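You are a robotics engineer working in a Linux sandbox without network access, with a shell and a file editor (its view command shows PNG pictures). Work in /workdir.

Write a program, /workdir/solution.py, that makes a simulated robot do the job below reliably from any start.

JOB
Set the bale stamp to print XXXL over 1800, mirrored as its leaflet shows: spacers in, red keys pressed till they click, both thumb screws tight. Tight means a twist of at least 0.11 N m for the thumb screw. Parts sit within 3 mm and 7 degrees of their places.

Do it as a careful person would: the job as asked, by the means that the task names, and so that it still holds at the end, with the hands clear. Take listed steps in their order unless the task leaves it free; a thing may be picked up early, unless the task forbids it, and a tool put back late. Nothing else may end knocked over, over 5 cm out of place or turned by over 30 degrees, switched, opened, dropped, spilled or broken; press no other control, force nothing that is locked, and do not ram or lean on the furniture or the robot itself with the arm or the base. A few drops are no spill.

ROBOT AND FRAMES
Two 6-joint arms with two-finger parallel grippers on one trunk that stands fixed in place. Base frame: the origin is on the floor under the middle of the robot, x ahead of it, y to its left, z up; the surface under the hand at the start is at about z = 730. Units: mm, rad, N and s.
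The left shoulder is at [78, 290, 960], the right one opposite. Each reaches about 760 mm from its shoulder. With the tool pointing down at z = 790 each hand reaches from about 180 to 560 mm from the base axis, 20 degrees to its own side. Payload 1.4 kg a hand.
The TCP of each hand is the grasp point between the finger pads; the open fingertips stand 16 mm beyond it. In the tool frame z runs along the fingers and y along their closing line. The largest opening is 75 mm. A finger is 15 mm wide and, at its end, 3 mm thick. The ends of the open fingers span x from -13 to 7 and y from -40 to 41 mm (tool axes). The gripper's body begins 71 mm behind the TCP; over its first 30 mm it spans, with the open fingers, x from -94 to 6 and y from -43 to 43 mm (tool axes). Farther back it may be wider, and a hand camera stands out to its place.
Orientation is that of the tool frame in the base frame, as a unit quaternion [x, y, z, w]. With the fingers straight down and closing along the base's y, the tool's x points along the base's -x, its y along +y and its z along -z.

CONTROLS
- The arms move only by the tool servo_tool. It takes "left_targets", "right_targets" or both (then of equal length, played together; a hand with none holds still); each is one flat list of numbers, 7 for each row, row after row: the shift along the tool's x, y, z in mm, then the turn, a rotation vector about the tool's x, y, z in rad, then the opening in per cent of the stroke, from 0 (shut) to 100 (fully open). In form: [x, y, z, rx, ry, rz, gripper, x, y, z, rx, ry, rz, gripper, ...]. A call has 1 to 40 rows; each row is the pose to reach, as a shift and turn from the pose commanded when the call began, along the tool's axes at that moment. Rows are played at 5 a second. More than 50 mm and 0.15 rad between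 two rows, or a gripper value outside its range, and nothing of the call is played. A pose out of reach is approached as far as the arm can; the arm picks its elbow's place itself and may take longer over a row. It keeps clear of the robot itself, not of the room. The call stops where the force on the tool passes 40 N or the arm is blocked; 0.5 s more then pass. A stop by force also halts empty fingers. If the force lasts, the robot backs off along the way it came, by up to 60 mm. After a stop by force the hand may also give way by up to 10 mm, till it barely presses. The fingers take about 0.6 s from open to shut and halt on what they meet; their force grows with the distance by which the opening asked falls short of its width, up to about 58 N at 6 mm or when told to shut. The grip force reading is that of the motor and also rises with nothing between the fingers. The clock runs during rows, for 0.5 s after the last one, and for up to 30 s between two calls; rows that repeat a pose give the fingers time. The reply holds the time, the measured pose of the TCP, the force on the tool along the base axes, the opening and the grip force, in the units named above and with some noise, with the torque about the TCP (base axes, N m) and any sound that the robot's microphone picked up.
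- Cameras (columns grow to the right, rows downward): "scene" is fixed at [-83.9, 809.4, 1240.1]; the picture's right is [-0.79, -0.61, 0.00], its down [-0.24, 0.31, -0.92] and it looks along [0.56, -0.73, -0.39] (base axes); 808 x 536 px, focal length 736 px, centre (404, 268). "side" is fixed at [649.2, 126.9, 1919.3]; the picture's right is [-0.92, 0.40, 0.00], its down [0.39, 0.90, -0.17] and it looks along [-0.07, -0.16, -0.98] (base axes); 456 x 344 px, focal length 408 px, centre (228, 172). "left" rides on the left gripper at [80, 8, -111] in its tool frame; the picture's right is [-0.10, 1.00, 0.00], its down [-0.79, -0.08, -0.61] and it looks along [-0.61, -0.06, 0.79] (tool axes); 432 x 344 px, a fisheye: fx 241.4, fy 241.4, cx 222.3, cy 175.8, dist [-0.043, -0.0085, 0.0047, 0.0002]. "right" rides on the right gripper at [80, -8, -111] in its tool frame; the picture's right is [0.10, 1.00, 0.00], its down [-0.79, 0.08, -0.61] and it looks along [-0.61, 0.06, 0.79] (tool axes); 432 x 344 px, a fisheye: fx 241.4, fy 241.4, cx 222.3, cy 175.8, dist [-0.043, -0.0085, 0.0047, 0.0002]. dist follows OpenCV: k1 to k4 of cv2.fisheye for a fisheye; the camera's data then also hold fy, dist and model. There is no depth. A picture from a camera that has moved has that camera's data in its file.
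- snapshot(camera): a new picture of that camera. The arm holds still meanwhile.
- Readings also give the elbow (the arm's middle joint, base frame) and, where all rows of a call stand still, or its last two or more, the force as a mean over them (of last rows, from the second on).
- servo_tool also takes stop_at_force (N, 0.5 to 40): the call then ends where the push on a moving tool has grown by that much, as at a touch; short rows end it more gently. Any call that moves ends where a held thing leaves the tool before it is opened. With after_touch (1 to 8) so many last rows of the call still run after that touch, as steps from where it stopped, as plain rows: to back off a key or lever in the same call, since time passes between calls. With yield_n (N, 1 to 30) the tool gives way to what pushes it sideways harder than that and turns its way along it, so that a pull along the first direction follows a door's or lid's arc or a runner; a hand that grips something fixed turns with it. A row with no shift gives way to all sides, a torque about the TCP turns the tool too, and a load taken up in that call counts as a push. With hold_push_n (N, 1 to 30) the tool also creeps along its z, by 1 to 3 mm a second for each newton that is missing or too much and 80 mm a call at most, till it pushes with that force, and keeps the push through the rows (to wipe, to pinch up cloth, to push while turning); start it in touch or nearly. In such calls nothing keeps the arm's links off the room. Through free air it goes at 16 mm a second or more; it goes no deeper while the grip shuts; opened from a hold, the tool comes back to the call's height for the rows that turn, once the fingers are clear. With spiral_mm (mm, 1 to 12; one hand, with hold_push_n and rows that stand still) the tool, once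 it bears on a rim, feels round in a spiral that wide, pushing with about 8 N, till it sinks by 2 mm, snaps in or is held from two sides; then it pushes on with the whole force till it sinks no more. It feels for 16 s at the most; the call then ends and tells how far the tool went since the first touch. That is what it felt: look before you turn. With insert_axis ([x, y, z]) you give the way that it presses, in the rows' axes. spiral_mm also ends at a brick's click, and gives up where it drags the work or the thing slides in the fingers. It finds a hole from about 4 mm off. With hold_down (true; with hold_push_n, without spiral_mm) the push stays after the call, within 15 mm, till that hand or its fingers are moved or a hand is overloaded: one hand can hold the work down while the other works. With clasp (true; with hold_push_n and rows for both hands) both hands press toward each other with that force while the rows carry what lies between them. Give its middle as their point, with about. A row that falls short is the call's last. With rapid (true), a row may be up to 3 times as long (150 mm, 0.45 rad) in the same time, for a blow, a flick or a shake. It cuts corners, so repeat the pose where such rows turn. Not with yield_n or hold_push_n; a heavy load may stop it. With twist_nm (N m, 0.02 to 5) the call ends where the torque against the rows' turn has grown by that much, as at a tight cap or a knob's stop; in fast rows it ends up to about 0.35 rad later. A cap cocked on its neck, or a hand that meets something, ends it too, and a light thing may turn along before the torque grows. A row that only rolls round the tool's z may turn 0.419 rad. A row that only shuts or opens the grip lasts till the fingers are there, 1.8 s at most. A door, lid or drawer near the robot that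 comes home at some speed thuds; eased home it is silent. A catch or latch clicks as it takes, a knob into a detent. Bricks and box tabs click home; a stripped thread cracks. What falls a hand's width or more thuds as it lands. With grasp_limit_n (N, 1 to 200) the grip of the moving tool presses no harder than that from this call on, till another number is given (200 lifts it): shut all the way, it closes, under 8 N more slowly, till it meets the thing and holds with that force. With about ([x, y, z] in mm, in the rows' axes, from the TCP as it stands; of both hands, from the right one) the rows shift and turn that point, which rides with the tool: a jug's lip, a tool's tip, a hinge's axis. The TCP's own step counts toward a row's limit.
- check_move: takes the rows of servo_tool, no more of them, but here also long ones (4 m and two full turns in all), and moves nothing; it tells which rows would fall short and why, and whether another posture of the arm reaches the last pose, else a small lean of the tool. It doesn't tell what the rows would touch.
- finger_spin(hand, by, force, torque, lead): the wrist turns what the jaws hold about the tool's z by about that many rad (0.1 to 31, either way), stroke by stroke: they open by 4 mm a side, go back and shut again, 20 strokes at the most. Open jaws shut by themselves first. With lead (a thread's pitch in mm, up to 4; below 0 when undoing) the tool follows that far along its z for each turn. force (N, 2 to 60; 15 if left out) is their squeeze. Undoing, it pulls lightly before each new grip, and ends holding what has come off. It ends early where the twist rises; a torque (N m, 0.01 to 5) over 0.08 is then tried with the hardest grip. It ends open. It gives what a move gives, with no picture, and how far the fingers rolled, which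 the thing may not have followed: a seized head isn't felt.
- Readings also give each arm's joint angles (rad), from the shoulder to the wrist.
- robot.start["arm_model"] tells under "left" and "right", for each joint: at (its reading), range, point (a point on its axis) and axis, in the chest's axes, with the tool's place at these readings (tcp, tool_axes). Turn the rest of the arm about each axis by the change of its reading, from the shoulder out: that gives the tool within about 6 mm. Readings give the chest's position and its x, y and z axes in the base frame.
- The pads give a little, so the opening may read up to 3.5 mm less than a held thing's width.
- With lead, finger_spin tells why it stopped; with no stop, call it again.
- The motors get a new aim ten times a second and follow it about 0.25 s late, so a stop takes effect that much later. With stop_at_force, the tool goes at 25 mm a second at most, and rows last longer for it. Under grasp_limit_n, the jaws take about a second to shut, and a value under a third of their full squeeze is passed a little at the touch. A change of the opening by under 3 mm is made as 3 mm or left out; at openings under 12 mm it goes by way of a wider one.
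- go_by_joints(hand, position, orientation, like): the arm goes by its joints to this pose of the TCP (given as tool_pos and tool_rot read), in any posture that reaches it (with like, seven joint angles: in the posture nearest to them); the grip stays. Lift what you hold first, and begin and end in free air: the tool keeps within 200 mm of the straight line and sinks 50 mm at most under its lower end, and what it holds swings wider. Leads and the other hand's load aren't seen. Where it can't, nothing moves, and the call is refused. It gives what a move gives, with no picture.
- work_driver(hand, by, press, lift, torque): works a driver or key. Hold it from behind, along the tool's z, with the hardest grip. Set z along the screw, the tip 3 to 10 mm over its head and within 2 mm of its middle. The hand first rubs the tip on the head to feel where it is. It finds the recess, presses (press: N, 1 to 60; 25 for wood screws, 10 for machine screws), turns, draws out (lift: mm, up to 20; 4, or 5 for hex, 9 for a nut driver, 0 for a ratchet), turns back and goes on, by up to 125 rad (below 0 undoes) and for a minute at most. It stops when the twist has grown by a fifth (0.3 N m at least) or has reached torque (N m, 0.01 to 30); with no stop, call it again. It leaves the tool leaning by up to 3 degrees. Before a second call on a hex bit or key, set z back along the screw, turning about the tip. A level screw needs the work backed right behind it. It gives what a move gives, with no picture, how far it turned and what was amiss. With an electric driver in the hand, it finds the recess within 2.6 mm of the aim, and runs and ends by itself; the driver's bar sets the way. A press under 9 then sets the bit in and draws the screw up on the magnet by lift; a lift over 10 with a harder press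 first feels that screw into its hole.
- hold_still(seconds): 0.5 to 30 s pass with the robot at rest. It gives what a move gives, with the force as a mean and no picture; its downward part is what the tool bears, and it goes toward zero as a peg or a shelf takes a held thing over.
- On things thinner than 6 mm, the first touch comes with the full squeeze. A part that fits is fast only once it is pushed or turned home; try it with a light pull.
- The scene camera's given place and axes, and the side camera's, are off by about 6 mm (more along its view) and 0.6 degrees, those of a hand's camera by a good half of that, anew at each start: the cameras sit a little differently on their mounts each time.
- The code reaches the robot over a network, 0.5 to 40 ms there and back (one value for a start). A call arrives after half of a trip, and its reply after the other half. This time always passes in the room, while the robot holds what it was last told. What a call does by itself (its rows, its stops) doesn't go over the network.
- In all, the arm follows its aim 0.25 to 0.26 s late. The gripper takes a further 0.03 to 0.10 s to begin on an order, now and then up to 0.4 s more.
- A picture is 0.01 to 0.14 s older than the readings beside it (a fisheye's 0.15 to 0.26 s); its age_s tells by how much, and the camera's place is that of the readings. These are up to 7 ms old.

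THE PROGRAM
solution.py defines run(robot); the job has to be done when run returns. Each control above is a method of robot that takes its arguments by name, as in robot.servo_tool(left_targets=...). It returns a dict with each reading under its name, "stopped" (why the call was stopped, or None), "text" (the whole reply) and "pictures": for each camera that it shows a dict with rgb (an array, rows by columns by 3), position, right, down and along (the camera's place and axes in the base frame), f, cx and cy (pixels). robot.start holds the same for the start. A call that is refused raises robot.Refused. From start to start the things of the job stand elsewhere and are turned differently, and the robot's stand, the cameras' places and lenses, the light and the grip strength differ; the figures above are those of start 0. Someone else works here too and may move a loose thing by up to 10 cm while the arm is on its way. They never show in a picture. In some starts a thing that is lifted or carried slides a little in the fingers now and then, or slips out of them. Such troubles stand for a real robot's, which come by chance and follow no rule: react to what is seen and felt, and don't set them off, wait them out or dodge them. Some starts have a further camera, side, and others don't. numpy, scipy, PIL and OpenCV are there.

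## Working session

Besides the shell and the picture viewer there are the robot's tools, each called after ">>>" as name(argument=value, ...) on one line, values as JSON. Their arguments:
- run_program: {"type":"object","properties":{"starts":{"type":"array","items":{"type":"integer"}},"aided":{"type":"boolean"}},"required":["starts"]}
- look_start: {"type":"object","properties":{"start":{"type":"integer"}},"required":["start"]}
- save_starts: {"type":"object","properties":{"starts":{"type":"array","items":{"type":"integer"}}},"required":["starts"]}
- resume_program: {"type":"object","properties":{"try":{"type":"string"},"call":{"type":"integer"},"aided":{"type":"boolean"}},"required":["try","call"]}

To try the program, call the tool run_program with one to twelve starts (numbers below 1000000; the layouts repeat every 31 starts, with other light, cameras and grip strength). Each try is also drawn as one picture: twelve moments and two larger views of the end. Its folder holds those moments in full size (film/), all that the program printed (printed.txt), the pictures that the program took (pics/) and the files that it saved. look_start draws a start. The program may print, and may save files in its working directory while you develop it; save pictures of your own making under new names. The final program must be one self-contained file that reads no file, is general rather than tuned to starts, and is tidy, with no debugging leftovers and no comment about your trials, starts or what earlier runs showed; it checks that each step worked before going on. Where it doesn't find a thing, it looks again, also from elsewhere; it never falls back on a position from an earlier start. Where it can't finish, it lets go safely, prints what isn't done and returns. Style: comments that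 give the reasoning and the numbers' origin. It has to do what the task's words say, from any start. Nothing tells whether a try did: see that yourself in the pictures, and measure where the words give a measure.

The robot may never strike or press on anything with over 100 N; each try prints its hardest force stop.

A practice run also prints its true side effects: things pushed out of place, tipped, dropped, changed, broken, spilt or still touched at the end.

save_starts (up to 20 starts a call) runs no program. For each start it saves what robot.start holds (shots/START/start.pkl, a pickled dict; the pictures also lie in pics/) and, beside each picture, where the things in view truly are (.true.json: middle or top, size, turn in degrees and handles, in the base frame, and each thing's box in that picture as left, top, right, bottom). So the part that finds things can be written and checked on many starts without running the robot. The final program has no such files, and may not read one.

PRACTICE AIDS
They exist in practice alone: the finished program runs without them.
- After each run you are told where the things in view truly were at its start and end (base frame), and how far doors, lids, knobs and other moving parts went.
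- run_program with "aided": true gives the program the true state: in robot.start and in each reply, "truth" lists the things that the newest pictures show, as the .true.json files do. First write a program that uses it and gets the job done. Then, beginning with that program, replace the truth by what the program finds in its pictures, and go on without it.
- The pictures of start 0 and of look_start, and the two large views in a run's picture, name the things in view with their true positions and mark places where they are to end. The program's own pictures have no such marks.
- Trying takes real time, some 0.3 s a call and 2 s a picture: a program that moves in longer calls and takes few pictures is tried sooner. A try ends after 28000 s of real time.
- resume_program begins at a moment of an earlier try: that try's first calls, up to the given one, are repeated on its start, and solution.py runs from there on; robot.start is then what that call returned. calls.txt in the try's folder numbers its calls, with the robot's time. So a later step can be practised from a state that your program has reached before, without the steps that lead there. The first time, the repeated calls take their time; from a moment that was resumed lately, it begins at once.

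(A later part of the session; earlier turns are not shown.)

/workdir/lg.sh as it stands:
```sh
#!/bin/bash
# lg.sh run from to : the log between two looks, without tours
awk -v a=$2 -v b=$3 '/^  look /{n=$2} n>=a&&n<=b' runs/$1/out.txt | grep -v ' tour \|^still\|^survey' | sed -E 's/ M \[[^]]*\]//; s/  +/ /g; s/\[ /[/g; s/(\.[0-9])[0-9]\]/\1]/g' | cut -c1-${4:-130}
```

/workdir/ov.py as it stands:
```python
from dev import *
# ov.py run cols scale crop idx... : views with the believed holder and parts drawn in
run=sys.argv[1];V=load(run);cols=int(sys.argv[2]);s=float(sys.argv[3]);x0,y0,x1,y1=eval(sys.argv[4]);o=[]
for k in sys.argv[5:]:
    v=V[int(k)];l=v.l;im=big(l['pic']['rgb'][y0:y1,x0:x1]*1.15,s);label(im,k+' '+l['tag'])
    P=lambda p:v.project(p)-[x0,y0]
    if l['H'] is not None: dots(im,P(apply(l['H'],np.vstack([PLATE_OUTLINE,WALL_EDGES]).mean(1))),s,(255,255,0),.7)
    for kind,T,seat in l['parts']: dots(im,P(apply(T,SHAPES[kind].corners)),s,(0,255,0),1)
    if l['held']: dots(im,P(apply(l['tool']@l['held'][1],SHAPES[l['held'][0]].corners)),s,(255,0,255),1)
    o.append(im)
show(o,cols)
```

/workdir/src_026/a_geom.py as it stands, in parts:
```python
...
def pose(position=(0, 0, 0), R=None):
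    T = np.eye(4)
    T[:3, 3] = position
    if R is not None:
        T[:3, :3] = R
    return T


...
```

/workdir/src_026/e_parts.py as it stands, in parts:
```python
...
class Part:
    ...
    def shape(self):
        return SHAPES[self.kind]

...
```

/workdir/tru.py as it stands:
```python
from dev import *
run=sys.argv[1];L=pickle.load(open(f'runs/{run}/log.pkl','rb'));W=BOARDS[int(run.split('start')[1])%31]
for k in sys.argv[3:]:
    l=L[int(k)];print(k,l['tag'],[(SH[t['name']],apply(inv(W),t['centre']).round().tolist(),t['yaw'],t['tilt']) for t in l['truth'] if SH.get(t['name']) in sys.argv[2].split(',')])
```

>>> run_program(starts=[32,34,36,39,41,44,45,50,55,57,58,60], aided=true)

```text
start 32: the program ran to its end; ended at 1572 s after 611 calls; force stops 0; side effects: none; picture: runs/026_start32/film.png
truly, at the start (base frame, mm): letter x type middle [453.0, 126.0, 752.0], turned 180.0 degrees; letter x type middle [415.0, 132.0, 752.0], turned -46.0 degrees; letter x type middle [323.0, 7.0, 752.0], turned 71.0 degrees; letter l type middle [633.0, -145.0, 752.0], turned -67.0 degrees; spacer block middle [438.0, 170.0, 750.0], turned -179.0 degrees; figure one type middle [580.0, 94.0, 752.0], turned -33.0 degrees; figure eight type middle [299.0, -144.0, 740.0], turned -81.0 degrees; figure nought type middle [591.0, 169.0, 752.0], turned -164.0 degrees; figure nought type middle [342.0, 230.0, 752.0], turned 64.0 degrees; spacer block middle [467.0, -124.0, 750.0], turned 158.0 degrees; locking key middle [465.0, -221.0, 751.0], turned -94.0 degrees; locking key middle [443.0, -310.0, 751.0], turned 60.0 degrees; thumb screw middle [659.0, -232.0, 741.0], turned -128.0 degrees; thumb screw middle [436.0, -354.0, 751.0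], turned 120.0 degrees; blue work board middle [485.0, -50.0, 742.0], turned -90.0 degrees; spare label bundle middle [385.0, -428.0, 742.0], turned -84.0 degrees
truly, at the end (base frame, mm): letter x type middle [504.0, -98.0, 760.0], turned 113.0 degrees; letter x type middle [511.0, -117.0, 760.0], turned -68.0 degrees; letter x type middle [519.0, -135.0, 760.0], turned 112.0 degrees; letter l type middle [496.0, -81.0, 760.0], turned -67.0 degrees; spacer block middle [438.0, -86.0, 758.0], turned 112.0 degrees; figure one type middle [468.0, -159.0, 760.0], turned -68.0 degrees; figure eight type middle [461.0, -143.0, 760.0], turned -67.0 degrees; figure nought type middle [453.0, -124.0, 760.0], turned 112.0 degrees; figure nought type middle [445.0, -104.0, 760.0], turned -68.0 degrees; spacer block middle [490.0, -65.0, 758.0], turned 113.0 degrees; locking key middle [483.0, -49.0, 759.0], turned -67.0 degrees; locking key middle [432.0, -70.0, 759.0], turned 112.0 degrees; thumb screw middle [509.0, -184.0, 760.0], turned -106.0 degrees; thumb screw middle [443.0, -25.0, 760.0], turned 140.0 degrees; spare label bundle middle [385.0, -428.0, 742.0], turned -84.0 degrees; thread reel middle [465.0, -430.0, 757.0], turned 90.0 degrees
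95 Looking again, as the holder is not where it was.
121 The stamp is set, its keys have clicked and its screws are tight.
1667 141

start 34: the program ran to its end; ended at 1563 s after 607 calls; force stops 0; side effects: none; picture: runs/026_start34/film.png
truly, at the start (base frame, mm): letter x type middle [370.0, 433.0, 742.0], turned 1.0 degrees; letter x type middle [524.0, 342.0, 752.0], turned 14.0 degrees; letter x type middle [294.0, 415.0, 752.0], turned -105.0 degrees; letter l type middle [427.0, 387.0, 752.0], turned -112.0 degrees; spacer block middle [543.0, 235.0, 750.0], turned 145.0 degrees; figure one type middle [345.0, 97.0, 752.0], turned -33.0 degrees; figure eight type middle [628.0, 48.0, 740.0], turned 151.0 degrees; figure nought type middle [283.0, 312.0, 752.0], turned 88.0 degrees; figure nought type middle [395.0, 322.0, 752.0], turned -6.0 degrees; spacer block middle [281.0, 216.0, 750.0], turned 156.0 degrees; locking key middle [386.0, -140.0, 751.0], turned -142.0 degrees; locking key middle [241.0, 145.0, 737.0], turned 22.0 degrees; thumb screw middle [295.0, -134.0, 751.0], turned -21.0 degrees; thumb screw middle [494.0, -148.0, 751.0], turned -111.0 degrees; figure seven type middle [320.0, 226.0, 752.0], turned -85.0 degrees; letter m type middle [385.0, 164.0, 752.0], turned -95.0 degrees
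truly, at the end (base frame, mm): letter x type middle [450.0, 9.0, 760.0], turned 62.0 degrees; letter x type middle [459.0, 27.0, 760.0], turned 62.0 degrees; letter x type middle [441.0, -9.0, 760.0], turned -118.0 degrees; letter l type middle [468.0, 44.0, 760.0], turned -118.0 degrees; spacer block middle [426.0, 85.0, 758.0], turned -118.0 degrees; figure one type middle [390.0, 15.0, 760.0], turned -118.0 degrees; figure eight type middle [398.0, 30.0, 760.0], turned 62.0 degrees; figure nought type middle [418.0, 68.0, 760.0], turned -118.0 degrees; figure nought type middle [408.0, 49.0, 760.0], turned 62.0 degrees; spacer block middle [476.0, 59.0, 758.0], turned -118.0 degrees; locking key middle [484.0, 73.0, 759.0], turned -119.0 degrees; locking key middle [435.0, 100.0, 759.0], turned -118.0 degrees; thumb screw middle [477.0, 120.0, 760.0], turned -54.0 degrees; thumb screw middle [397.0, -32.0, 760.0], turned -143.0 degrees; small square tray middle [370.0, -390.0, 741.0], turned -90.0 degrees; spare label bundle middle [335.0, -278.0, 742.0], turned -84.0 degrees
126 The stamp is set, its keys have clicked and its screws are tight.
1684 147

start 36: the program ran to its end; ended at 2156 s after 620 calls; force stops 0; side effects: none; picture: runs/026_start36/film.png
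truly, at the start (base frame, mm): letter x type middle [348.0, 501.0, 741.0], turned 17.0 degrees; letter x type middle [496.0, 435.0, 752.0], turned -160.0 degrees; letter x type middle [337.0, 121.0, 752.0], turned -26.0 degrees; letter l type middle [422.0, 346.0, 752.0], turned 173.0 degrees; spacer block middle [544.0, -125.0, 750.0], turned -119.0 degrees; figure one type middle [285.0, 452.0, 752.0], turned 64.0 degrees; figure eight type middle [519.0, 339.0, 752.0], turned -167.0 degrees; figure nought type middle [326.0, 170.0, 752.0], turned -87.0 degrees; figure nought type middle [277.0, 220.0, 752.0], turned 49.0 degrees; spacer block middle [391.0, 111.0, 750.0], turned 149.0 degrees; locking key middle [288.0, 175.0, 751.0], turned 48.0 degrees; locking key middle [272.0, -74.0, 751.0], turned 156.0 degrees; thumb screw middle [594.0, 109.0, 751.0], turned 129.0 degrees; thumb screw middle [345.0, -54.0, 751.0], turned 165.0 degrees; figure seven type middle [320.0, 276.0, 752.0], turned -85.0 degrees; letter m type middle [385.0, 214.0, 752.0], turned -95.0 degrees
truly, at the end (base frame, mm): letter x type middle [465.0, 49.0, 760.0], turned -114.0 degrees; letter x type middle [449.0, 12.0, 760.0], turned -114.0 degrees; letter x type middle [457.0, 30.0, 760.0], turned 66.0 degrees; letter l type middle [474.0, 67.0, 760.0], turned -114.0 degrees; spacer block middle [544.0, -125.0, 750.0], turned -119.0 degrees; figure one type middle [285.0, 452.0, 752.0], turned 64.0 degrees; figure eight type middle [519.0, 339.0, 752.0], turned -167.0 degrees; figure nought type middle [326.0, 170.0, 752.0], turned -87.0 degrees; figure nought type middle [277.0, 220.0, 752.0], turned 49.0 degrees; spacer block middle [391.0, 111.0, 750.0], turned 149.0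 degrees; locking key middle [288.0, 175.0, 751.0], turned 48.0 degrees; locking key middle [272.0, -74.0, 751.0], turned 156.0 degrees; thumb screw middle [594.0, 109.0, 751.0], turned 129.0 degrees; thumb screw middle [345.0, -54.0, 751.0], turned 165.0 degrees; figure seven type middle [320.0, 276.0, 752.0], turned -85.0 degrees; small square tray middle [370.0, -340.0, 741.0], turned -90.0 degrees
35 Looking again, as no loose 1 was found.
52 Looking again, as no loose 1 was found.
69 Looking again, as no loose 1 was found.
86 Looking again, as no loose 1 was found.
103 Looking again, as no loose 1 was found.
120 Looking again, as no loose 1 was found.
136 Looking again, as no loose 1 was found.
153 Looking again, as no loose 1 was found.
170 Looking again, as no loose 1 was found.
187 Looking again, as no loose 1 was found.
204 Looking again, as no loose 1 was found.
221 Looking again, as no loose 1 was found.
238 Looking again, as no loose 1 was found.
255 Looking again, as no loose 1 was found.
272 Looking again, as no loose 1 was found.
272 Not done: 1, 8, 0, 0, spacer, spacer, key, key, screw, screw.
2114 512

start 39: the program ran to its end; ended at 1900 s after 708 calls; force stops 0; side effects: none; picture: runs/026_start39/film.png
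truly, at the start (base frame, mm): letter x type middle [595.0, 196.0, 752.0], turned -22.0 degrees; letter x type middle [651.0, 135.0, 752.0], turned 94.0 degrees; letter x type middle [385.0, 300.0, 740.0], turned -129.0 degrees; letter l type middle [623.0, 249.0, 752.0], turned -82.0 degrees; spacer block middle [343.0, -225.0, 738.0], turned -106.0 degrees; figure one type middle [438.0, -33.0, 752.0], turned -25.0 degrees; figure eight type middle [539.0, 114.0, 752.0], turned 171.0 degrees; figure nought type middle [505.0, 173.0, 752.0], turned 179.0 degrees; figure nought type middle [477.0, -65.0, 752.0], turned 100.0 degrees; spacer block middle [492.0, -232.0, 750.0], turned -47.0 degrees; locking key middle [361.0, -266.0, 741.0], turned -172.0 degrees; locking key middle [458.0, -126.0, 751.0], turned -179.0 degrees; thumb screw middle [479.0, -332.0, 751.0], turned 122.0 degrees; thumb screw middle [451.0, -176.0, 751.0], turned 35.0 degrees; spare label bundle middle [435.0, -428.0, 742.0], turned -84.0 degrees; small square tray middle [470.0, -540.0, 741.0], turned -90.0 degrees
truly, at the end (base frame, mm): letter x type middle [513.0, -155.0, 760.0], turned -83.0 degrees; letter x type middle [510.0, -135.0, 760.0], turned -83.0 degrees; letter x type middle [508.0, -115.0, 760.0], turned -83.0 degrees; letter l type middle [505.0, -96.0, 760.0], turned -83.0 degrees; spacer block middle [448.0, -86.0, 758.0], turned -83.0 degrees; figure one type middle [457.0, -164.0, 760.0], turned -83.0 degrees; figure eight type middle [455.0, -147.0, 760.0], turned 97.0 degrees; figure nought type middle [450.0, -105.0, 760.0], turned 97.0 degrees; figure nought type middle [453.0, -126.0, 760.0], turned 97.0 degrees; spacer block middle [503.0, -79.0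, 758.0], turned -84.0 degrees; locking key middle [446.0, -69.0, 759.0], turned -84.0 degrees; locking key middle [501.0, -62.0, 759.0], turned 97.0 degrees; thumb screw middle [489.0, -198.0, 760.0], turned 124.0 degrees; thumb screw middle [469.0, -28.0, 760.0], turned 34.0 degrees; spare label bundle middle [435.0, -428.0, 742.0], turned -84.0 degrees; thread reel middle [515.0, -430.0, 757.0], turned 90.0 degrees
19 Looking again, as the 0 could not be gripped as it was seen.
67 Looking again, as the L could not be gripped as it was seen.
153 The stamp is set, its keys have clicked and its screws are tight.
2018 199

start 41: the program ran to its end; ended at 1331 s after 538 calls; force stops 0; side effects: none; picture: runs/026_start41/film.png
truly, at the start (base frame, mm): letter x type middle [590.0, -2.0, 752.0], turned -50.0 degrees; letter x type middle [315.0, 267.0, 752.0], turned -52.0 degrees; letter x type middle [325.0, 93.0, 752.0], turned 53.0 degrees; letter l type middle [384.0, 10.0, 752.0], turned -27.0 degrees; spacer block middle [597.0, -169.0, 750.0], turned 11.0 degrees; figure one type middle [448.0, 428.0, 742.0], turned 90.0 degrees; figure eight type middle [362.0, 448.0, 741.0], turned -180.0 degrees; figure nought type middle [492.0, 402.0, 752.0], turned 55.0 degrees; figure nought type middle [447.0, 379.0, 752.0], turned -114.0 degrees; spacer block middle [402.0, 94.0, 750.0], turned -61.0 degrees; locking key middle [576.0, 141.0, 751.0], turned 128.0 degrees; locking key middle [279.0, -34.0, 751.0], turned -163.0 degrees; thumb screw middle [354.0, -194.0, 751.0], turned -67.0 degrees; thumb screw middle [371.0, -144.0, 751.0], turned -61.0 degrees; spare label bundle middle [335.0, -278.0, 742.0], turned -84.0 degrees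; thread reel middle [415.0, -280.0, 757.0], turned 90.0 degrees
truly, at the end (base frame, mm): letter x type middle [488.0, 21.0, 760.0], turned -109.0 degrees; letter x type middle [481.0, 2.0, 760.0], turned -109.0 degrees; letter x type middle [475.0, -16.0, 760.0], turned 71.0 degrees; letter l type middle [494.0, 39.0, 760.0], turned -109.0 degrees; spacer block middle [447.0, 74.0, 758.0], turned 69.0 degrees; figure one type middle [421.0, 0.0, 760.0], turned -109.0 degrees; figure eight type middle [427.0, 16.0, 760.0], turned -109.0 degrees; figure nought type middle [441.0, 56.0, 760.0], turned -109.0 degrees; figure nought type middle [434.0, 36.0, 760.0], turned 71.0 degrees; spacer block middle [500.0, 56.0, 758.0], turned 71.0 degrees; locking key middle [452.0, 90.0, 759.0], turned 70.0 degrees; locking key middle [505.0, 71.0, 759.0], turned -109.0 degrees; thumb screw middle [435.0, -46.0, 760.0], turned -81.0 degrees; thumb screw middle [491.0, 117.0, 760.0], turned -35.0 degrees; small square tray middle [370.0, -390.0, 741.0], turned -90.0 degrees; spare label bundle middle [335.0, -278.0, 742.0], turned -84.0 degrees
97 The stamp is set, its keys have clicked and its screws are tight.
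1485 106

start 44: the program ran to its end; ended at 2129 s after 772 calls; force stops 0; side effects: none; picture: runs/026_start44/film.png
truly, at the start (base frame, mm): 
truly, at the end (base frame, mm): letter x type middle [472.0, 127.0, 760.0], turned 84.0 degrees; letter x type middle [474.0, 147.0, 760.0], turned -96.0 degrees; letter x type middle [470.0, 107.0, 760.0], turned -96.0 degrees; letter l type middle [476.0, 166.0, 760.0], turned -96.0 degrees; spacer block middle [477.0, 183.0, 758.0], turned 84.0 degrees; figure one type middle [414.0, 109.0, 760.0], turned -95.0 degrees; figure eight type middle [416.0, 126.0, 760.0], turned 85.0 degrees; figure nought type middle [418.0, 146.0, 760.0], turned -95.0 degrees; figure nought type middle [420.0, 168.0, 760.0], turned -96.0 degrees; spacer block middle [422.0, 187.0, 758.0], turned 84.0 degrees; locking key middle [479.0, 198.0, 759.0], turned -97.0 degrees; locking key middle [423.0, 203.0, 759.0], turned 83.0 degrees; thumb screw middle [438.0, 67.0, 760.0], turned 9.0 degrees; thumb screw middle [455.0, 238.0, 760.0], turned 159.0 degrees; small square tray middle [320.0, -340.0, 741.0], turned -90.0 degrees; thread reel middle [367.0, -242.0, 757.0], turned 86.0 degrees
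33 Looking again, as a part slipped out of the fingers.
93 Looking again, as the screw did not come to rest as it was put down.
110 Looking again, as a screw did not get tight.
123 Looking again, as a screw did not get tight.
142 Looking again, as a screw did not stay in its hole.
159 Looking again, as a part slipped out of the fingers.
193 The stamp is set, its keys have clicked and its screws are tight.
2159 264

start 45: the program ran to its end; ended at 1517 s after 589 calls; force stops 0; side effects: none; picture: runs/026_start45/film.png
truly, at the start (base frame, mm): letter x type middle [448.0, 377.0, 752.0], turned 76.0 degrees; letter x type middle [235.0, 98.0, 752.0], turned 75.0 degrees; letter x type middle [282.0, 417.0, 752.0], turned -162.0 degrees; letter l type middle [530.0, -13.0, 752.0], turned -72.0 degrees; spacer block middle [280.0, -175.0, 750.0], turned -66.0 degrees; figure one type middle [337.0, 233.0, 752.0], turned 164.0 degrees; figure eight type middle [229.0, 358.0, 752.0], turned -176.0 degrees; figure nought type middle [312.0, 76.0, 752.0], turned -68.0 degrees; figure nought type middle [200.0, 38.0, 741.0], turned -80.0 degrees; spacer block middle [193.0, -100.0, 738.0], turned -116.0 degrees; locking key middle [353.0, 18.0, 751.0], turned -153.0 degrees; locking key middle [440.0, -138.0, 751.0], turned 32.0 degrees; thumb screw middle [536.0, -176.0, 751.0], turned -147.0 degrees; thumb screw middle [392.0, -108.0, 751.0], turned -25.0 degrees; figure seven type middle [270.0, 226.0, 752.0], turned -85.0 degrees; letter m type middle [335.0, 164.0, 752.0], turned -95.0 degrees
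truly, at the end (base frame, mm): letter x type middle [452.0, 69.0, 760.0], turned -97.0 degrees; letter x type middle [450.0, 49.0, 760.0], turned 82.0 degrees; letter x type middle [454.0, 89.0, 760.0], turned -97.0 degrees; letter l type middle [456.0, 108.0, 760.0], turned -97.0 degrees; spacer block middle [458.0, 125.0, 758.0], turned -97.0 degrees; figure one type middle [394.0, 54.0, 760.0], turned -97.0 degrees; figure eight type middle [396.0, 71.0, 760.0], turned -97.0 degrees; figure nought type middle [398.0, 91.0, 760.0], turned -97.0 degrees; figure nought type middle [401.0, 113.0, 760.0], turned -97.0 degrees; spacer block middle [403.0, 132.0, 758.0], turned 82.0 degrees; locking key middle [461.0, 141.0, 759.0], turned -97.0 degrees; locking key middle [405.0, 147.0, 759.0], turned 83.0 degrees; thumb screw middle [417.0, 11.0, 760.0], turned -155.0 degrees; thumb screw middle [437.0, 182.0, 760.0], turned -30.0 degrees; small square tray middle [320.0, -390.0, 741.0], turned -90.0 degrees; thread reel middle [365.0, -280.0, 757.0], turned 90.0 degrees
122 The stamp is set, its keys have clicked and its screws are tight.
1756 162

start 50: the program ran to its end; ended at 1612 s after 614 calls; force stops 0; side effects: none; picture: runs/026_start50/film.png
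truly, at the start (base frame, mm): letter x type middle [295.0, 340.0, 741.0], turned 117.0 degrees; letter x type middle [420.0, 39.0, 752.0], turned 116.0 degrees; letter x type middle [534.0, 288.0, 752.0], turned -37.0 degrees; letter l type middle [420.0, 106.0, 752.0], turned 19.0 degrees; spacer block middle [460.0, 67.0, 750.0], turned -172.0 degrees; figure one type middle [414.0, 205.0, 752.0], turned 24.0 degrees; figure eight type middle [599.0, 298.0, 752.0], turned -131.0 degrees; figure nought type middle [489.0, 397.0, 752.0], turned -50.0 degrees; figure nought type middle [460.0, 304.0, 752.0], turned 114.0 degrees; spacer block middle [324.0, 195.0, 750.0], turned -63.0 degrees; locking key middle [481.0, -173.0, 751.0], turned -113.0 degrees; locking key middle [433.0, -166.0, 751.0], turned 147.0 degrees; thumb screw middle [634.0, 94.0, 751.0], turned -34.0 degrees; thumb screw middle [329.0, 56.0, 751.0], turned 89.0 degrees; small square tray middle [420.0, -390.0, 741.0], turned -90.0 degrees; spare label bundle middle [385.0, -278.0, 742.0], turned -84.0 degrees
truly, at the end (base frame, mm): letter x type middle [489.0, 10.0, 760.0], turned -115.0 degrees; letter x type middle [480.0, -8.0, 760.0], turned 65.0 degrees; letter x type middle [471.0, -26.0, 760.0], turned 65.0 degrees; letter l type middle [497.0, 27.0, 760.0], turned -115.0 degrees; spacer block middle [453.0, 66.0, 758.0], turned -115.0 degrees; figure one type middle [420.0, -5.0, 760.0], turned -115.0 degrees; figure eight type middle [427.0, 11.0, 760.0], turned 65.0 degrees; figure nought type middle [436.0, 30.0, 760.0], turned 64.0 degrees; figure nought type middle [445.0, 49.0, 760.0], turned -115.0 degrees; spacer block middle [505.0, 44.0, 758.0], turned 65.0 degrees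; locking key middle [461.0, 82.0, 759.0], turned -116.0 degrees; locking key middle [511.0, 58.0, 759.0], turned 65.0 degrees; thumb screw middle [428.0, -51.0, 760.0], turned -51.0 degrees; thumb screw middle [502.0, 104.0, 760.0], turned 62.0 degrees; small square tray middle [420.0, -390.0, 741.0], turned -90.0 degrees; spare label bundle middle [385.0, -278.0, 742.0], turned -84.0 degrees
96 Looking again, as the holder is not where it was.
128 The stamp is set, its keys have clicked and its screws are tight.
1733 159

start 55: the program ran to its end; ended at 1677 s after 621 calls; force stops 0; side effects: none; picture: runs/026_start55/film.png
truly, at the start (base frame, mm): letter x type middle [362.0, 321.0, 752.0], turned -160.0 degrees; letter x type middle [363.0, 83.0, 752.0], turned 121.0 degrees; letter x type middle [536.0, 301.0, 752.0], turned -6.0 degrees; letter l type middle [297.0, 60.0, 752.0], turned -58.0 degrees; spacer block middle [293.0, 283.0, 750.0], turned -104.0 degrees; figure one type middle [462.0, 387.0, 752.0], turned -16.0 degrees; figure eight type middle [497.0, 382.0, 752.0], turned 166.0 degrees; figure nought type middle [321.0, 418.0, 752.0], turned -169.0 degrees; figure nought type middle [323.0, 168.0, 752.0], turned -104.0 degrees; spacer block middle [407.0, -188.0, 750.0], turned -55.0 degrees; locking key middle [313.0, -153.0, 751.0], turned -119.0 degrees; locking key middle [623.0, -114.0, 741.0], turned 88.0 degrees; thumb screw middle [476.0, -162.0, 751.0], turned 116.0 degrees; thumb screw middle [590.0, 128.0, 751.0], turned -142.0 degrees; figure seven type middle [320.0, 226.0, 752.0], turned -85.0 degrees; letter m type middle [385.0, 164.0, 752.0], turned -95.0 degrees
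truly, at the end (base frame, mm): letter x type middle [466.0, 21.0, 760.0], turned 71.0 degrees; letter x type middle [460.0, 2.0, 760.0], turned 71.0 degrees; letter x type middle [473.0, 39.0, 760.0], turned -109.0 degrees; letter l type middle [479.0, 57.0, 760.0], turned -109.0 degrees; spacer block middle [484.0, 73.0, 758.0], turned 71.0 degrees; figure one type middle [406.0, 17.0, 760.0], turned -109.0 degrees; figure eight type middle [412.0, 34.0, 760.0], turned 71.0 degrees; figure nought type middle [425.0, 73.0, 760.0], turned -109.0 degrees; figure nought type middle [418.0, 53.0, 760.0], turned -109.0 degrees; spacer block middle [431.0, 91.0, 758.0], turned 71.0 degrees; locking key middle [490.0, 90.0, 759.0], turned -108.0 degrees; locking key middle [437.0, 108.0, 759.0], turned -110.0 degrees; thumb screw middle [420.0, -28.0, 760.0], turned 99.0 degrees; thumb screw middle [476.0, 135.0, 760.0], turned -170.0 degrees; spare label bundle middle [335.0, -278.0, 742.0], turned -84.0 degrees; small square tray middle [370.0, -390.0, 741.0], turned -90.0 degrees
137 The stamp is set, its keys have clicked and its screws are tight.
1925 194

start 57: the program ran to its end; ended at 1683 s after 637 calls; force stops 0; side effects: none; picture: runs/026_start57/film.png
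truly, at the start (base frame, mm): letter x type middle [474.0, 359.0, 752.0], turned -47.0 degrees; letter x type middle [427.0, 348.0, 752.0], turned 64.0 degrees; letter x type middle [549.0, 369.0, 752.0], turned -177.0 degrees; letter l type middle [542.0, 218.0, 752.0], turned 163.0 degrees; spacer block middle [290.0, 158.0, 738.0], turned 22.0 degrees; figure one type middle [379.0, 363.0, 752.0], turned 162.0 degrees; figure eight type middle [300.0, -107.0, 740.0], turned 23.0 degrees; figure nought type middle [556.0, 274.0, 752.0], turned -91.0 degrees; figure nought type middle [364.0, 64.0, 752.0], turned 116.0 degrees; spacer block middle [469.0, 59.0, 750.0], turned 151.0 degrees; locking key middle [344.0, -18.0, 751.0], turned -174.0 degrees; locking key middle [636.0, 120.0, 751.0], turned 136.0 degrees; thumb screw middle [486.0, -219.0, 751.0], turned 121.0 degrees; thumb screw middle [662.0, -147.0, 741.0], turned 94.0 degrees; spare label bundle middle [385.0, -328.0, 742.0], turned -84.0 degrees; blue work board middle [485.0, 50.0, 742.0], turned -90.0 degrees
truly, at the end (base frame, mm): letter x type middle [453.0, -31.0, 760.0], turned 76.0 degrees; letter x type middle [449.0, -51.0, 760.0], turned -104.0 degrees; letter x type middle [444.0, -70.0, 760.0], turned 76.0 degrees; letter l type middle [458.0, -13.0, 760.0], turned -104.0 degrees; spacer block middle [408.0, 16.0, 758.0], turned 76.0 degrees; figure one type middle [389.0, -60.0, 760.0], turned -104.0 degrees; figure eight type middle [393.0, -43.0, 760.0], turned -104.0 degrees; figure nought type middle [403.0, -2.0, 760.0], turned -104.0 degrees; figure nought type middle [398.0, -23.0, 760.0], turned 76.0 degrees; spacer block middle [462.0, 4.0, 758.0], turned -104.0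 degrees; locking key middle [466.0, 19.0, 759.0], turned -104.0 degrees; locking key middle [412.0, 33.0, 759.0], turned 75.0 degrees; thumb screw middle [448.0, 63.0, 760.0], turned 148.0 degrees; thumb screw middle [406.0, -104.0, 760.0], turned 81.0 degrees; spare label bundle middle [385.0, -328.0, 742.0], turned -84.0 degrees; small square tray middle [420.0, -440.0, 741.0], turned -90.0 degrees
131 The stamp is set, its keys have clicked and its screws are tight.
1765 168

start 58: the program ran to its end; ended at 1774 s after 677 calls; force stops 0; side effects: none; picture: runs/026_start58/film.png
truly, at the start (base frame, mm): letter x type middle [533.0, 167.0, 752.0], turned -173.0 degrees; letter x type middle [453.0, 86.0, 752.0], turned -134.0 degrees; letter x type middle [390.0, -160.0, 752.0], turned 137.0 degrees; letter l type middle [401.0, -60.0, 752.0], turned 2.0 degrees; spacer block middle [327.0, -32.0, 750.0], turned -23.0 degrees; figure one type middle [446.0, 192.0, 752.0], turned 154.0 degrees; figure eight type middle [287.0, -129.0, 752.0], turned -145.0 degrees; figure nought type middle [406.0, 81.0, 752.0], turned 114.0 degrees; figure nought type middle [534.0, 204.0, 752.0], turned -173.0 degrees; spacer block middle [242.0, -237.0, 741.0], turned -134.0 degrees; locking key middle [556.0, 75.0, 751.0], turned 75.0 degrees; locking key middle [599.0, -155.0, 751.0], turned -168.0 degrees; thumb screw middle [354.0, -102.0, 751.0], turned -70.0 degrees; thumb screw middle [561.0, -325.0, 751.0], turned -71.0 degrees; spare label bundle middle [335.0, -428.0, 742.0], turned -84.0 degrees; thread reel middle [415.0, -430.0, 757.0], turned 90.0 degrees
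truly, at the end (base frame, mm): letter x type middle [510.0, -63.0, 760.0], turned 98.0 degrees; letter x type middle [507.0, -43.0, 760.0], turned 98.0 degrees; letter x type middle [513.0, -82.0, 760.0], turned -82.0 degrees; letter l type middle [504.0, -24.0, 760.0], turned -82.0 degrees; spacer block middle [502.0, -7.0, 758.0], turned -82.0 degrees; figure one type middle [457.0, -93.0, 760.0], turned -82.0 degrees; figure eight type middle [455.0, -76.0, 760.0], turned -82.0 degrees; figure nought type middle [449.0, -34.0, 760.0], turned 98.0 degrees; figure nought type middle [452.0, -56.0, 760.0], turned 98.0 degrees; spacer block middle [447.0, -16.0, 758.0], turned 98.0 degrees; locking key middle [444.0, 2.0, 759.0], turned -81.0 degrees; locking key middle [499.0, 9.0, 759.0], turned -82.0 degrees; thumb screw middle [466.0, 43.0, 760.0], turned -53.0 degrees; thumb screw middle [490.0, -127.0, 760.0], turned -62.0 degrees; spare label bundle middle [335.0, -428.0, 742.0], turned -84.0 degrees; thread reel middle [415.0, -430.0, 757.0], turned 90.0 degrees
22 Looking again, as the L could not be gripped as it was seen.
92 Looking again, as a screw did not go into its hole.
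143 The stamp is set, its keys have clicked and its screws are tight.
1932 188

start 60: the program ran to its end; ended at 1456 s after 579 calls; force stops 0; side effects: none; picture: runs/026_start60/film.png
truly, at the start (base frame, mm): letter x type middle [480.0, 304.0, 752.0], turned 79.0 degrees; letter x type middle [368.0, 351.0, 740.0], turned 22.0 degrees; letter x type middle [412.0, 341.0, 740.0], turned 11.0 degrees; letter l type middle [441.0, 124.0, 752.0], turned 180.0 degrees; spacer block middle [388.0, -241.0, 750.0], turned 54.0 degrees; figure one type middle [451.0, 249.0, 752.0], turned -142.0 degrees; figure eight type middle [554.0, 226.0, 752.0], turned 95.0 degrees; figure nought type middle [358.0, -79.0, 752.0], turned 81.0 degrees; figure nought type middle [286.0, 42.0, 752.0], turned -110.0 degrees; spacer block middle [320.0, -53.0, 750.0], turned 114.0 degrees; locking key middle [565.0, 138.0, 751.0], turned 134.0 degrees; locking key middle [535.0, -307.0, 751.0], turned -160.0 degrees; thumb screw middle [377.0, -12.0, 751.0], turned 67.0 degrees; thumb screw middle [581.0, -266.0, 751.0], turned 129.0 degrees; figure seven type middle [320.0, 126.0, 752.0], turned -85.0 degrees; letter m type middle [385.0, 64.0, 752.0], turned -95.0 degrees
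truly, at the end (base frame, mm): letter x type middle [498.0, -79.0, 760.0], turned -66.0 degrees; letter x type middle [481.0, -42.0, 760.0], turned -66.0 degrees; letter x type middle [489.0, -60.0, 760.0], turned -66.0 degrees; letter l type middle [473.0, -25.0, 760.0], turned -66.0 degrees; spacer block middle [415.0, -33.0, 758.0], turned 114.0 degrees; figure one type middle [448.0, -104.0, 760.0], turned -66.0 degrees; figure eight type middle [441.0, -88.0, 760.0], turned 114.0 degrees; figure nought type middle [432.0, -70.0, 760.0], turned 114.0 degrees; figure nought type middle [423.0, -50.0, 760.0], turned -66.0 degrees; spacer block middle [466.0, -9.0, 758.0], turned -66.0 degrees; locking key middle [408.0, -17.0, 759.0], turned 114.0 degrees; locking key middle [459.0, 6.0, 759.0], turned -66.0 degrees; thumb screw middle [418.0, 29.0, 760.0], turned -106.0 degrees; thumb screw middle [488.0, -128.0, 760.0], turned 151.0 degrees; spare label bundle middle [335.0, -378.0, 742.0], turned -84.0 degrees; thread reel middle [415.0, -380.0, 757.0], turned 90.0 degrees
107 The stamp is set, its keys have clicked and its screws are tight.
1606 118
```

```bash
cd /workdir; grep '^survey\|^ring' runs/026_start36/out.txt | head -4 | cut -c1-600; grep 'look' runs/026_start36/out.txt | head -52 | grep -v tour | cut -c1-100 | head -30; cat > tb.sh <<'EOF'
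#!/bin/bash
# tb.sh run [lines]: what came before each trouble
grep -n -B${2:-5} TROUBLE runs/$1/out.txt | sed -E 's/ M \[[^]]*\]//; s/  +/ /g; s/\[ /[/g; s/; the commanded pose.*one//' | cut -c1-150
EOF
chmod +x tb.sh; for r in 32 50 39 58; do echo == $r; ./tb.sh 026_start$r 4; done
```

```text
ring [0.54 0.59 0.63]
ring [1.2 1.2]
survey M(-64,-50)0.69 0(-21,-109)0.75 spacer(38,-44)0.67 X(28,-98)0.67 L(-197,-13)0.65 0(-70,-158)0.72 8(-190,85)0.62 X(-287,62)0.64 key(-26,-147)0.72 7(-126,-115)0.66 screw(204,-90)0.72 spacer(275,110)0.61 stand(245,101)0.77 key(224,-163)0.68 stand(245,21)0.77 stand(-307,-149)0.62 screw(40,160)0.69 X^(-352,-87)0.68 seated []
ring [0.65 0.47 0.56]
    land l look_from h12 off [ 0.3 -0.4 -3.2] lag [  0   9 -13  18   3   3] [-0.3, -0.7, -0.5] [ 0.1
    land l look_from h12 off [ 0.7 -1.4 -5.5] lag [ 2 -3 20 -4 11  9] [3.9, 0.9, 1.0] [-0.15  0.95  
    land r look_from h12 off [ 0.2 -0.6 -6.3] lag [0 7 1 6 5 9] [1.6, 2.9, 0.0] [0.93 0.85 1.   1.02
    land r look_from h12 off [-0.4 -0.2 -5. ] lag [ 2  7  0  6 10 13] [2.3, 2.8, 1.3] [ 0.6   0.85  
    land r look_from h12 off [-0.4  0.5 -3.1] lag [  1  15 -21  19   8   9] [2.8, 1.0, 0.1] [0.54 0.
    land r look_from h12 off [-0.8 -0.2 -3.3] lag [ 3  9 -3  6 10 13] [2.1, 2.4, 0.2] [1.01 0.82 0.9
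  look 12 l study [-1.26 -0.07  0.74] 0.66 0.79 [-0.57 59.84  0.18] 
  look 13 l study [-0.44  1.61  1.62] 0.61 0.66 [-0.43 59.65  0.07] 
  look 14 l study [-1.04 -0.03  0.93] 0.62 0.79 [-0.52 59.98 -0.26] 
  look 15 l study [ 0.25 -0.08 -0.16] 0.60 0.73 [-0.47 59.64  0.19] 
  look 16 l study [-0.2   0.59  0.61] 0.83 0.00 [-0.47 59.64  0.19] 
  look 17 l study [1.43 0.12 1.51] 0.80 0.53 [-2.22 59.71  0.03] 
  look 18 l drag [0.77 0.35 1.64] 0.29 0.67 [-0.61 60.26 -0.08] 
  look 19 l drag [-0.4  -0.79 -0.39] 0.36 0.74 [ 84.46   6.8  -23.72] 
  look 20 l take [ 0.09 -0.9   1.02] 0.57 0.00 [ 84.46   6.8  -23.72] 
  look 21 l carry [-1.06 -0.03  0.94] 0.67 0.71 [ 84.66   6.44 -23.45] 
  look 22 l set_block [-1.37 -0.45  0.46] 0.66 0.69 [ 84.77   6.64 -23.55] 
  look 23 l take [-0.3  -0.3  -0.12] 0.81 0.70 [ 84.55   6.48 -23.45] 
  look 24 l carry [-0.93 -0.17  0.84] 0.55 0.65 [ 84.64   6.64 -23.48] 
  look 25 l set_block [-0.36 -0.51  0.31] 0.64 0.64 [ 84.65   6.71 -23.52] 
  look 26 l take [-0.51  0.74  1.11] 0.83 0.00 [ 84.65   6.71 -23.52] 
  look 27 l carry [ 0.28 -0.34  1.22] 0.79 0.22 [ 84.65   6.71 -23.52] 
  look 28 l put_down [-0.07  0.05  0.92] 0.83 0.23 [ 84.65   6.71 -23.52] 
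  look 29 l take [-0.51  0.22  0.25] 0.61 0.00 [ 84.65   6.71 -23.52] 
  look 30 l carry [-1.14 -0.13  0.67] 0.53 0.62 [ 84.95   6.49 -23.53] 
  look 31 l set_block [-0.7   0.34  0.77] 0.49 0.70 [ 84.89   6.65 -23.54] 
  look 32 l take [0.64 0.86 0.36] 0.81 0.76 [ 84.24   7.28 -23.28] 
  look 33 l carry [0.06 0.07 0.99] 0.45 0.67 [ 84.68   6.77 -23.55] 
  look 34 l set_block [-0.8   0.47  0.57] 0.53 0.69 [ 84.74   6.6  -23.62] 
    land l look_from h12 off [ 0.1 -0.1 -3.5] lag [ -1  14 -19  21   3  11] [3.1, -1.0, 0.3] [0.17 0
== 32
296-tighten right 194.99999999999997 180.0
297- look 93 r tighten [-0.31 0.34 0.66] 0.75 0.44 [54.24 -13.58 22.97] 
298- stroke 180 [3. -3. 3. -3. 1. -1.] r 1174.1 at [132.32 19.7 43.35] F [3.3, 0.2, 2.8] w 23.6
299- look 94 r tighten [-0.5 0.62 0.41] 0.77 0.39 [54.23 -13.57 22.97] 
300:TROUBLE the holder is not where it was 
== 50
297- land l close_on h28 off [0.6 1.4 2.8] lag [2 -5 -3 9 13 11] [0.2, -0.9, 1.0] [0.27 1.13 1. 0.38 1.16 -0.53]
298- shut l 1161.3 at [0.41 147.55 31.3 ] F [-3.9, 1.3, 1.9] w 23.4
299- look 95 l carry [0.97 0.76 0.91] 0.82 0.38 [71.89 -21.21 -26.28] 
300-in hand [-1.25 0.32 0.40]
301:TROUBLE the holder is not where it was 
== 39
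27-transfer 0 [14.83 -57.97 12. ] [0. 0. 1.] right 1.13 False tilt -12 [-105. -75. 12.] [0. 0. 1.]
28-gone? 0 [14.83 -57.97 12. ] 0.0 1.0
29- look 18 r take [1.98 1.1 0.5 ] 0.79 0.84 [-0.49 60.14 0.21] STALE
30-refit [-2.84 -5.25 0. 0. 0. -0.21] 0.06
31:TROUBLE the 0 could not be gripped as it was seen 
--
174- land l take h12 off [-0.3 0.5 -3.4] lag [0 13 -23 21 6 6] [2.8, 0.9, -0.5] [-0.09 1.25 0.64 1.06 0.74 -1.31]
175- look 66 l take [-0.87 -2.82 -0.91] 0.83 0.67 [66.29 -67.21 13.31] 
176-refit [2.35 0.02 0. 0. 0. -0.09] 0.70
177- land l close_on h28 off [5.5 1.6 5.3] lag [0 -14 18 -20 -37 -4] [0.5, -0.8, 3.1] [-0.09 1.51 0.26 1.25 0.69 -1.45]
178:TROUBLE the L could not be gripped as it was seen 
== 58
31-transfer L [9.06 -33.82 12. ] [0. 0. 1.] right 1.15 False tilt 0 [0. -50. 12.] [0. -0. 1.]
32-gone? L [9.06 -33.82 12. ] 0.0 1.0
33- look 21 r take [-0.46 -0.49 -0.2 ] 0.79 0.85 [-0.26 60.22 -0.13] STALE
34-refit [0.61 -1.63 0. 0. 0. 0.04] 0.04
35:TROUBLE the L could not be gripped as it was seen 
--
310- land l set_screw h12 off [-3.4 -3. 4.2] lag [-1 -12 1 30 10 10] [-0.2, -1.1, 11.0] [0.59 0.86 1.34 0.75 1.4 -0.84]
311- screw in [-3.36 -2.96 4.25] l 964.5 at [-101.98 19.34 47.21] F [-0.2, -1.1, 11.0] w 23.6
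312- land l set_screw h12 off [-1.6 -1.4 4.3] lag [1 -9 -5 27 11 9] [-0.3, -0.6, 10.7] [0.6 0.85 1.36 0.73 1.4 -0.83]
313- screw in [-1.64 -1.43 4.33] l 967.0 at [-99.24 14.96 47.26] F [-0.3, -0.6, 10.7] w 23.6
314:TROUBLE a screw did not go into its hole 
```

```bash
cd /workdir && ./lg.sh 026_start58 89 91 130 | grep -v '^ land' | cut -c1-100 | head -30; python tru.py 026_start58 screw 89 90 91 92; python ov.py 026_start58 3 3 130,90,310,230 89 90 91; cp v/a.png v/b.png; python ov.py 026_start32 1 1.3 0,0,432,300 94; cp v/a.png v/c.png; python ov.py 026_start50 1 1.3 0,0,432,300 95; python -c "
import cv2,numpy as np
a,b,c=[cv2.imread(f'v/{n}.png') for n in 'abc'];t=np.hstack([c,a]);t=np.pad(t,((0,0),(0,b.shape[1]-t.shape[1]),(0,0)));cv2.imwrite('v/a.png',np.vstack([b,t]))"
```

```text
 look 89 l take [0.44 0.33 -0.2] 0.81 0.59 [-12.96 34.16 10.0] 
refit [0.43 -0.49 0. 0. 0. 0.1 ] 0.51
 shut l 920.0 at [50.84 -80.53 29.4 ] F [1.6, -1.6, 6.1] w 23.6
 look 90 l carry [-0.64 1.16 0.4] 0.69 0.52 [-13.2 34. 9.8] 
in hand [-0.50 0.45 0.4]
 screw in [-2.1 -2.74 4.4] l 928.0 at [-100.24 16.46 47.4] F [0.3, -1.1, 11.9] w 23.6
 screw in [-2.4 -2.65 4.5] l 930.5 at [-100.53 16.55 47.4] F [-0.5, -0.2, 11.9] w 23.6
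 screw in [-3.03 -2.66 3.7] l 933.1 at [-99.68 16.79 46.6] F [-0.3, -0.9, 12.9] w 23.6
 screw in [-1.93 -3.01 4.3 ] l 935.6 at [-101.54 15.93 47.2] F [-2.1, 1.0, 9.6] w 23.6
 screw in [-1.47 -3.87 3.7] l 938.1 at [-99.86 16.8 46.6] F [-1.2, 0.1, 10.5] w 23.6
 screw in [-2.09 -1.37 4.7] l 940.6 at [-99.97 16.35 47.6] F [0.4, -1.0, 12.7] w 23.6
 look 91 l carry [0.06 0.34 0.0] 0.67 0.50 [-13.15 34.05 9.7] 
in hand [0.00 0.45 0.4]
 screw in [-1.86 -3.79 4.1 ] l 946.8 at [-99.97 15.56 47.0] F [0.0, -0.3, 12.2] w 23.6
 screw in [-1.95 -2.68 4.5] l 949.4 at [-97.1 17.17 47.5 ] F [0.0, -0.5, 10.7] w 23.6
 screw in [-1.58 -2.12 4.3] l 951.9 at [-102.65 16.72 47.3] F [-0.4, -1.5, 10.9] w 23.6
 screw in [-3.55 -3.98 3.8] l 954.4 at [-100.43 17.09 46.7] F [-0.4, 0.9, 9.7] w 23.6
 screw in [-0.23 0.37 4.7 ] l 956.9 at [-99.56 17.98 47.6] F [-0.2, -0.4, 10.4] w 23.6
 screw in [-2.54 -2.79 4.1 ] l 959.4 at [-98.92 15.33 47.0] F [0.3, -0.4, 11.7] w 23.6
 screw in [-2.99 -3.1 3.6] l 962.0 at [-102.83 17.47 46.5] F [0.2, -0.6, 11.8] w 23.6
 screw in [-3.36 -2.96 4.2] l 964.5 at [-101.98 19.34 47.2] F [-0.2, -1.1, 11.0] w 23.6
 screw in [-1.64 -1.43 4.3] l 967.0 at [-99.24 14.96 47.2] F [-0.3, -0.6, 10.7] w 23.6
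TROUBLE a screw did not go into its hole 
step at call 351
89 take [('screw', [52.0, -81.0, 11.0], -70.0, 0), ('screw', [275.0, 126.0, 11.0], -71.0, 0)]
90 carry [('screw', [-96.0, 20.0, 43.0], -52.0, 2), ('screw', [275.0, 126.0, 11.0], -71.0, 0)]
91 carry [('screw', [-96.0, 19.0, 43.0], -53.0, 1), ('screw', [275.0, 126.0, 11.0], -71.0, 0)]
92 carry [('screw', [-139.0, 1.0, 42.0], -63.0, 1), ('screw', [275.0, 126.0, 11.0], -71.0, 0)]
```

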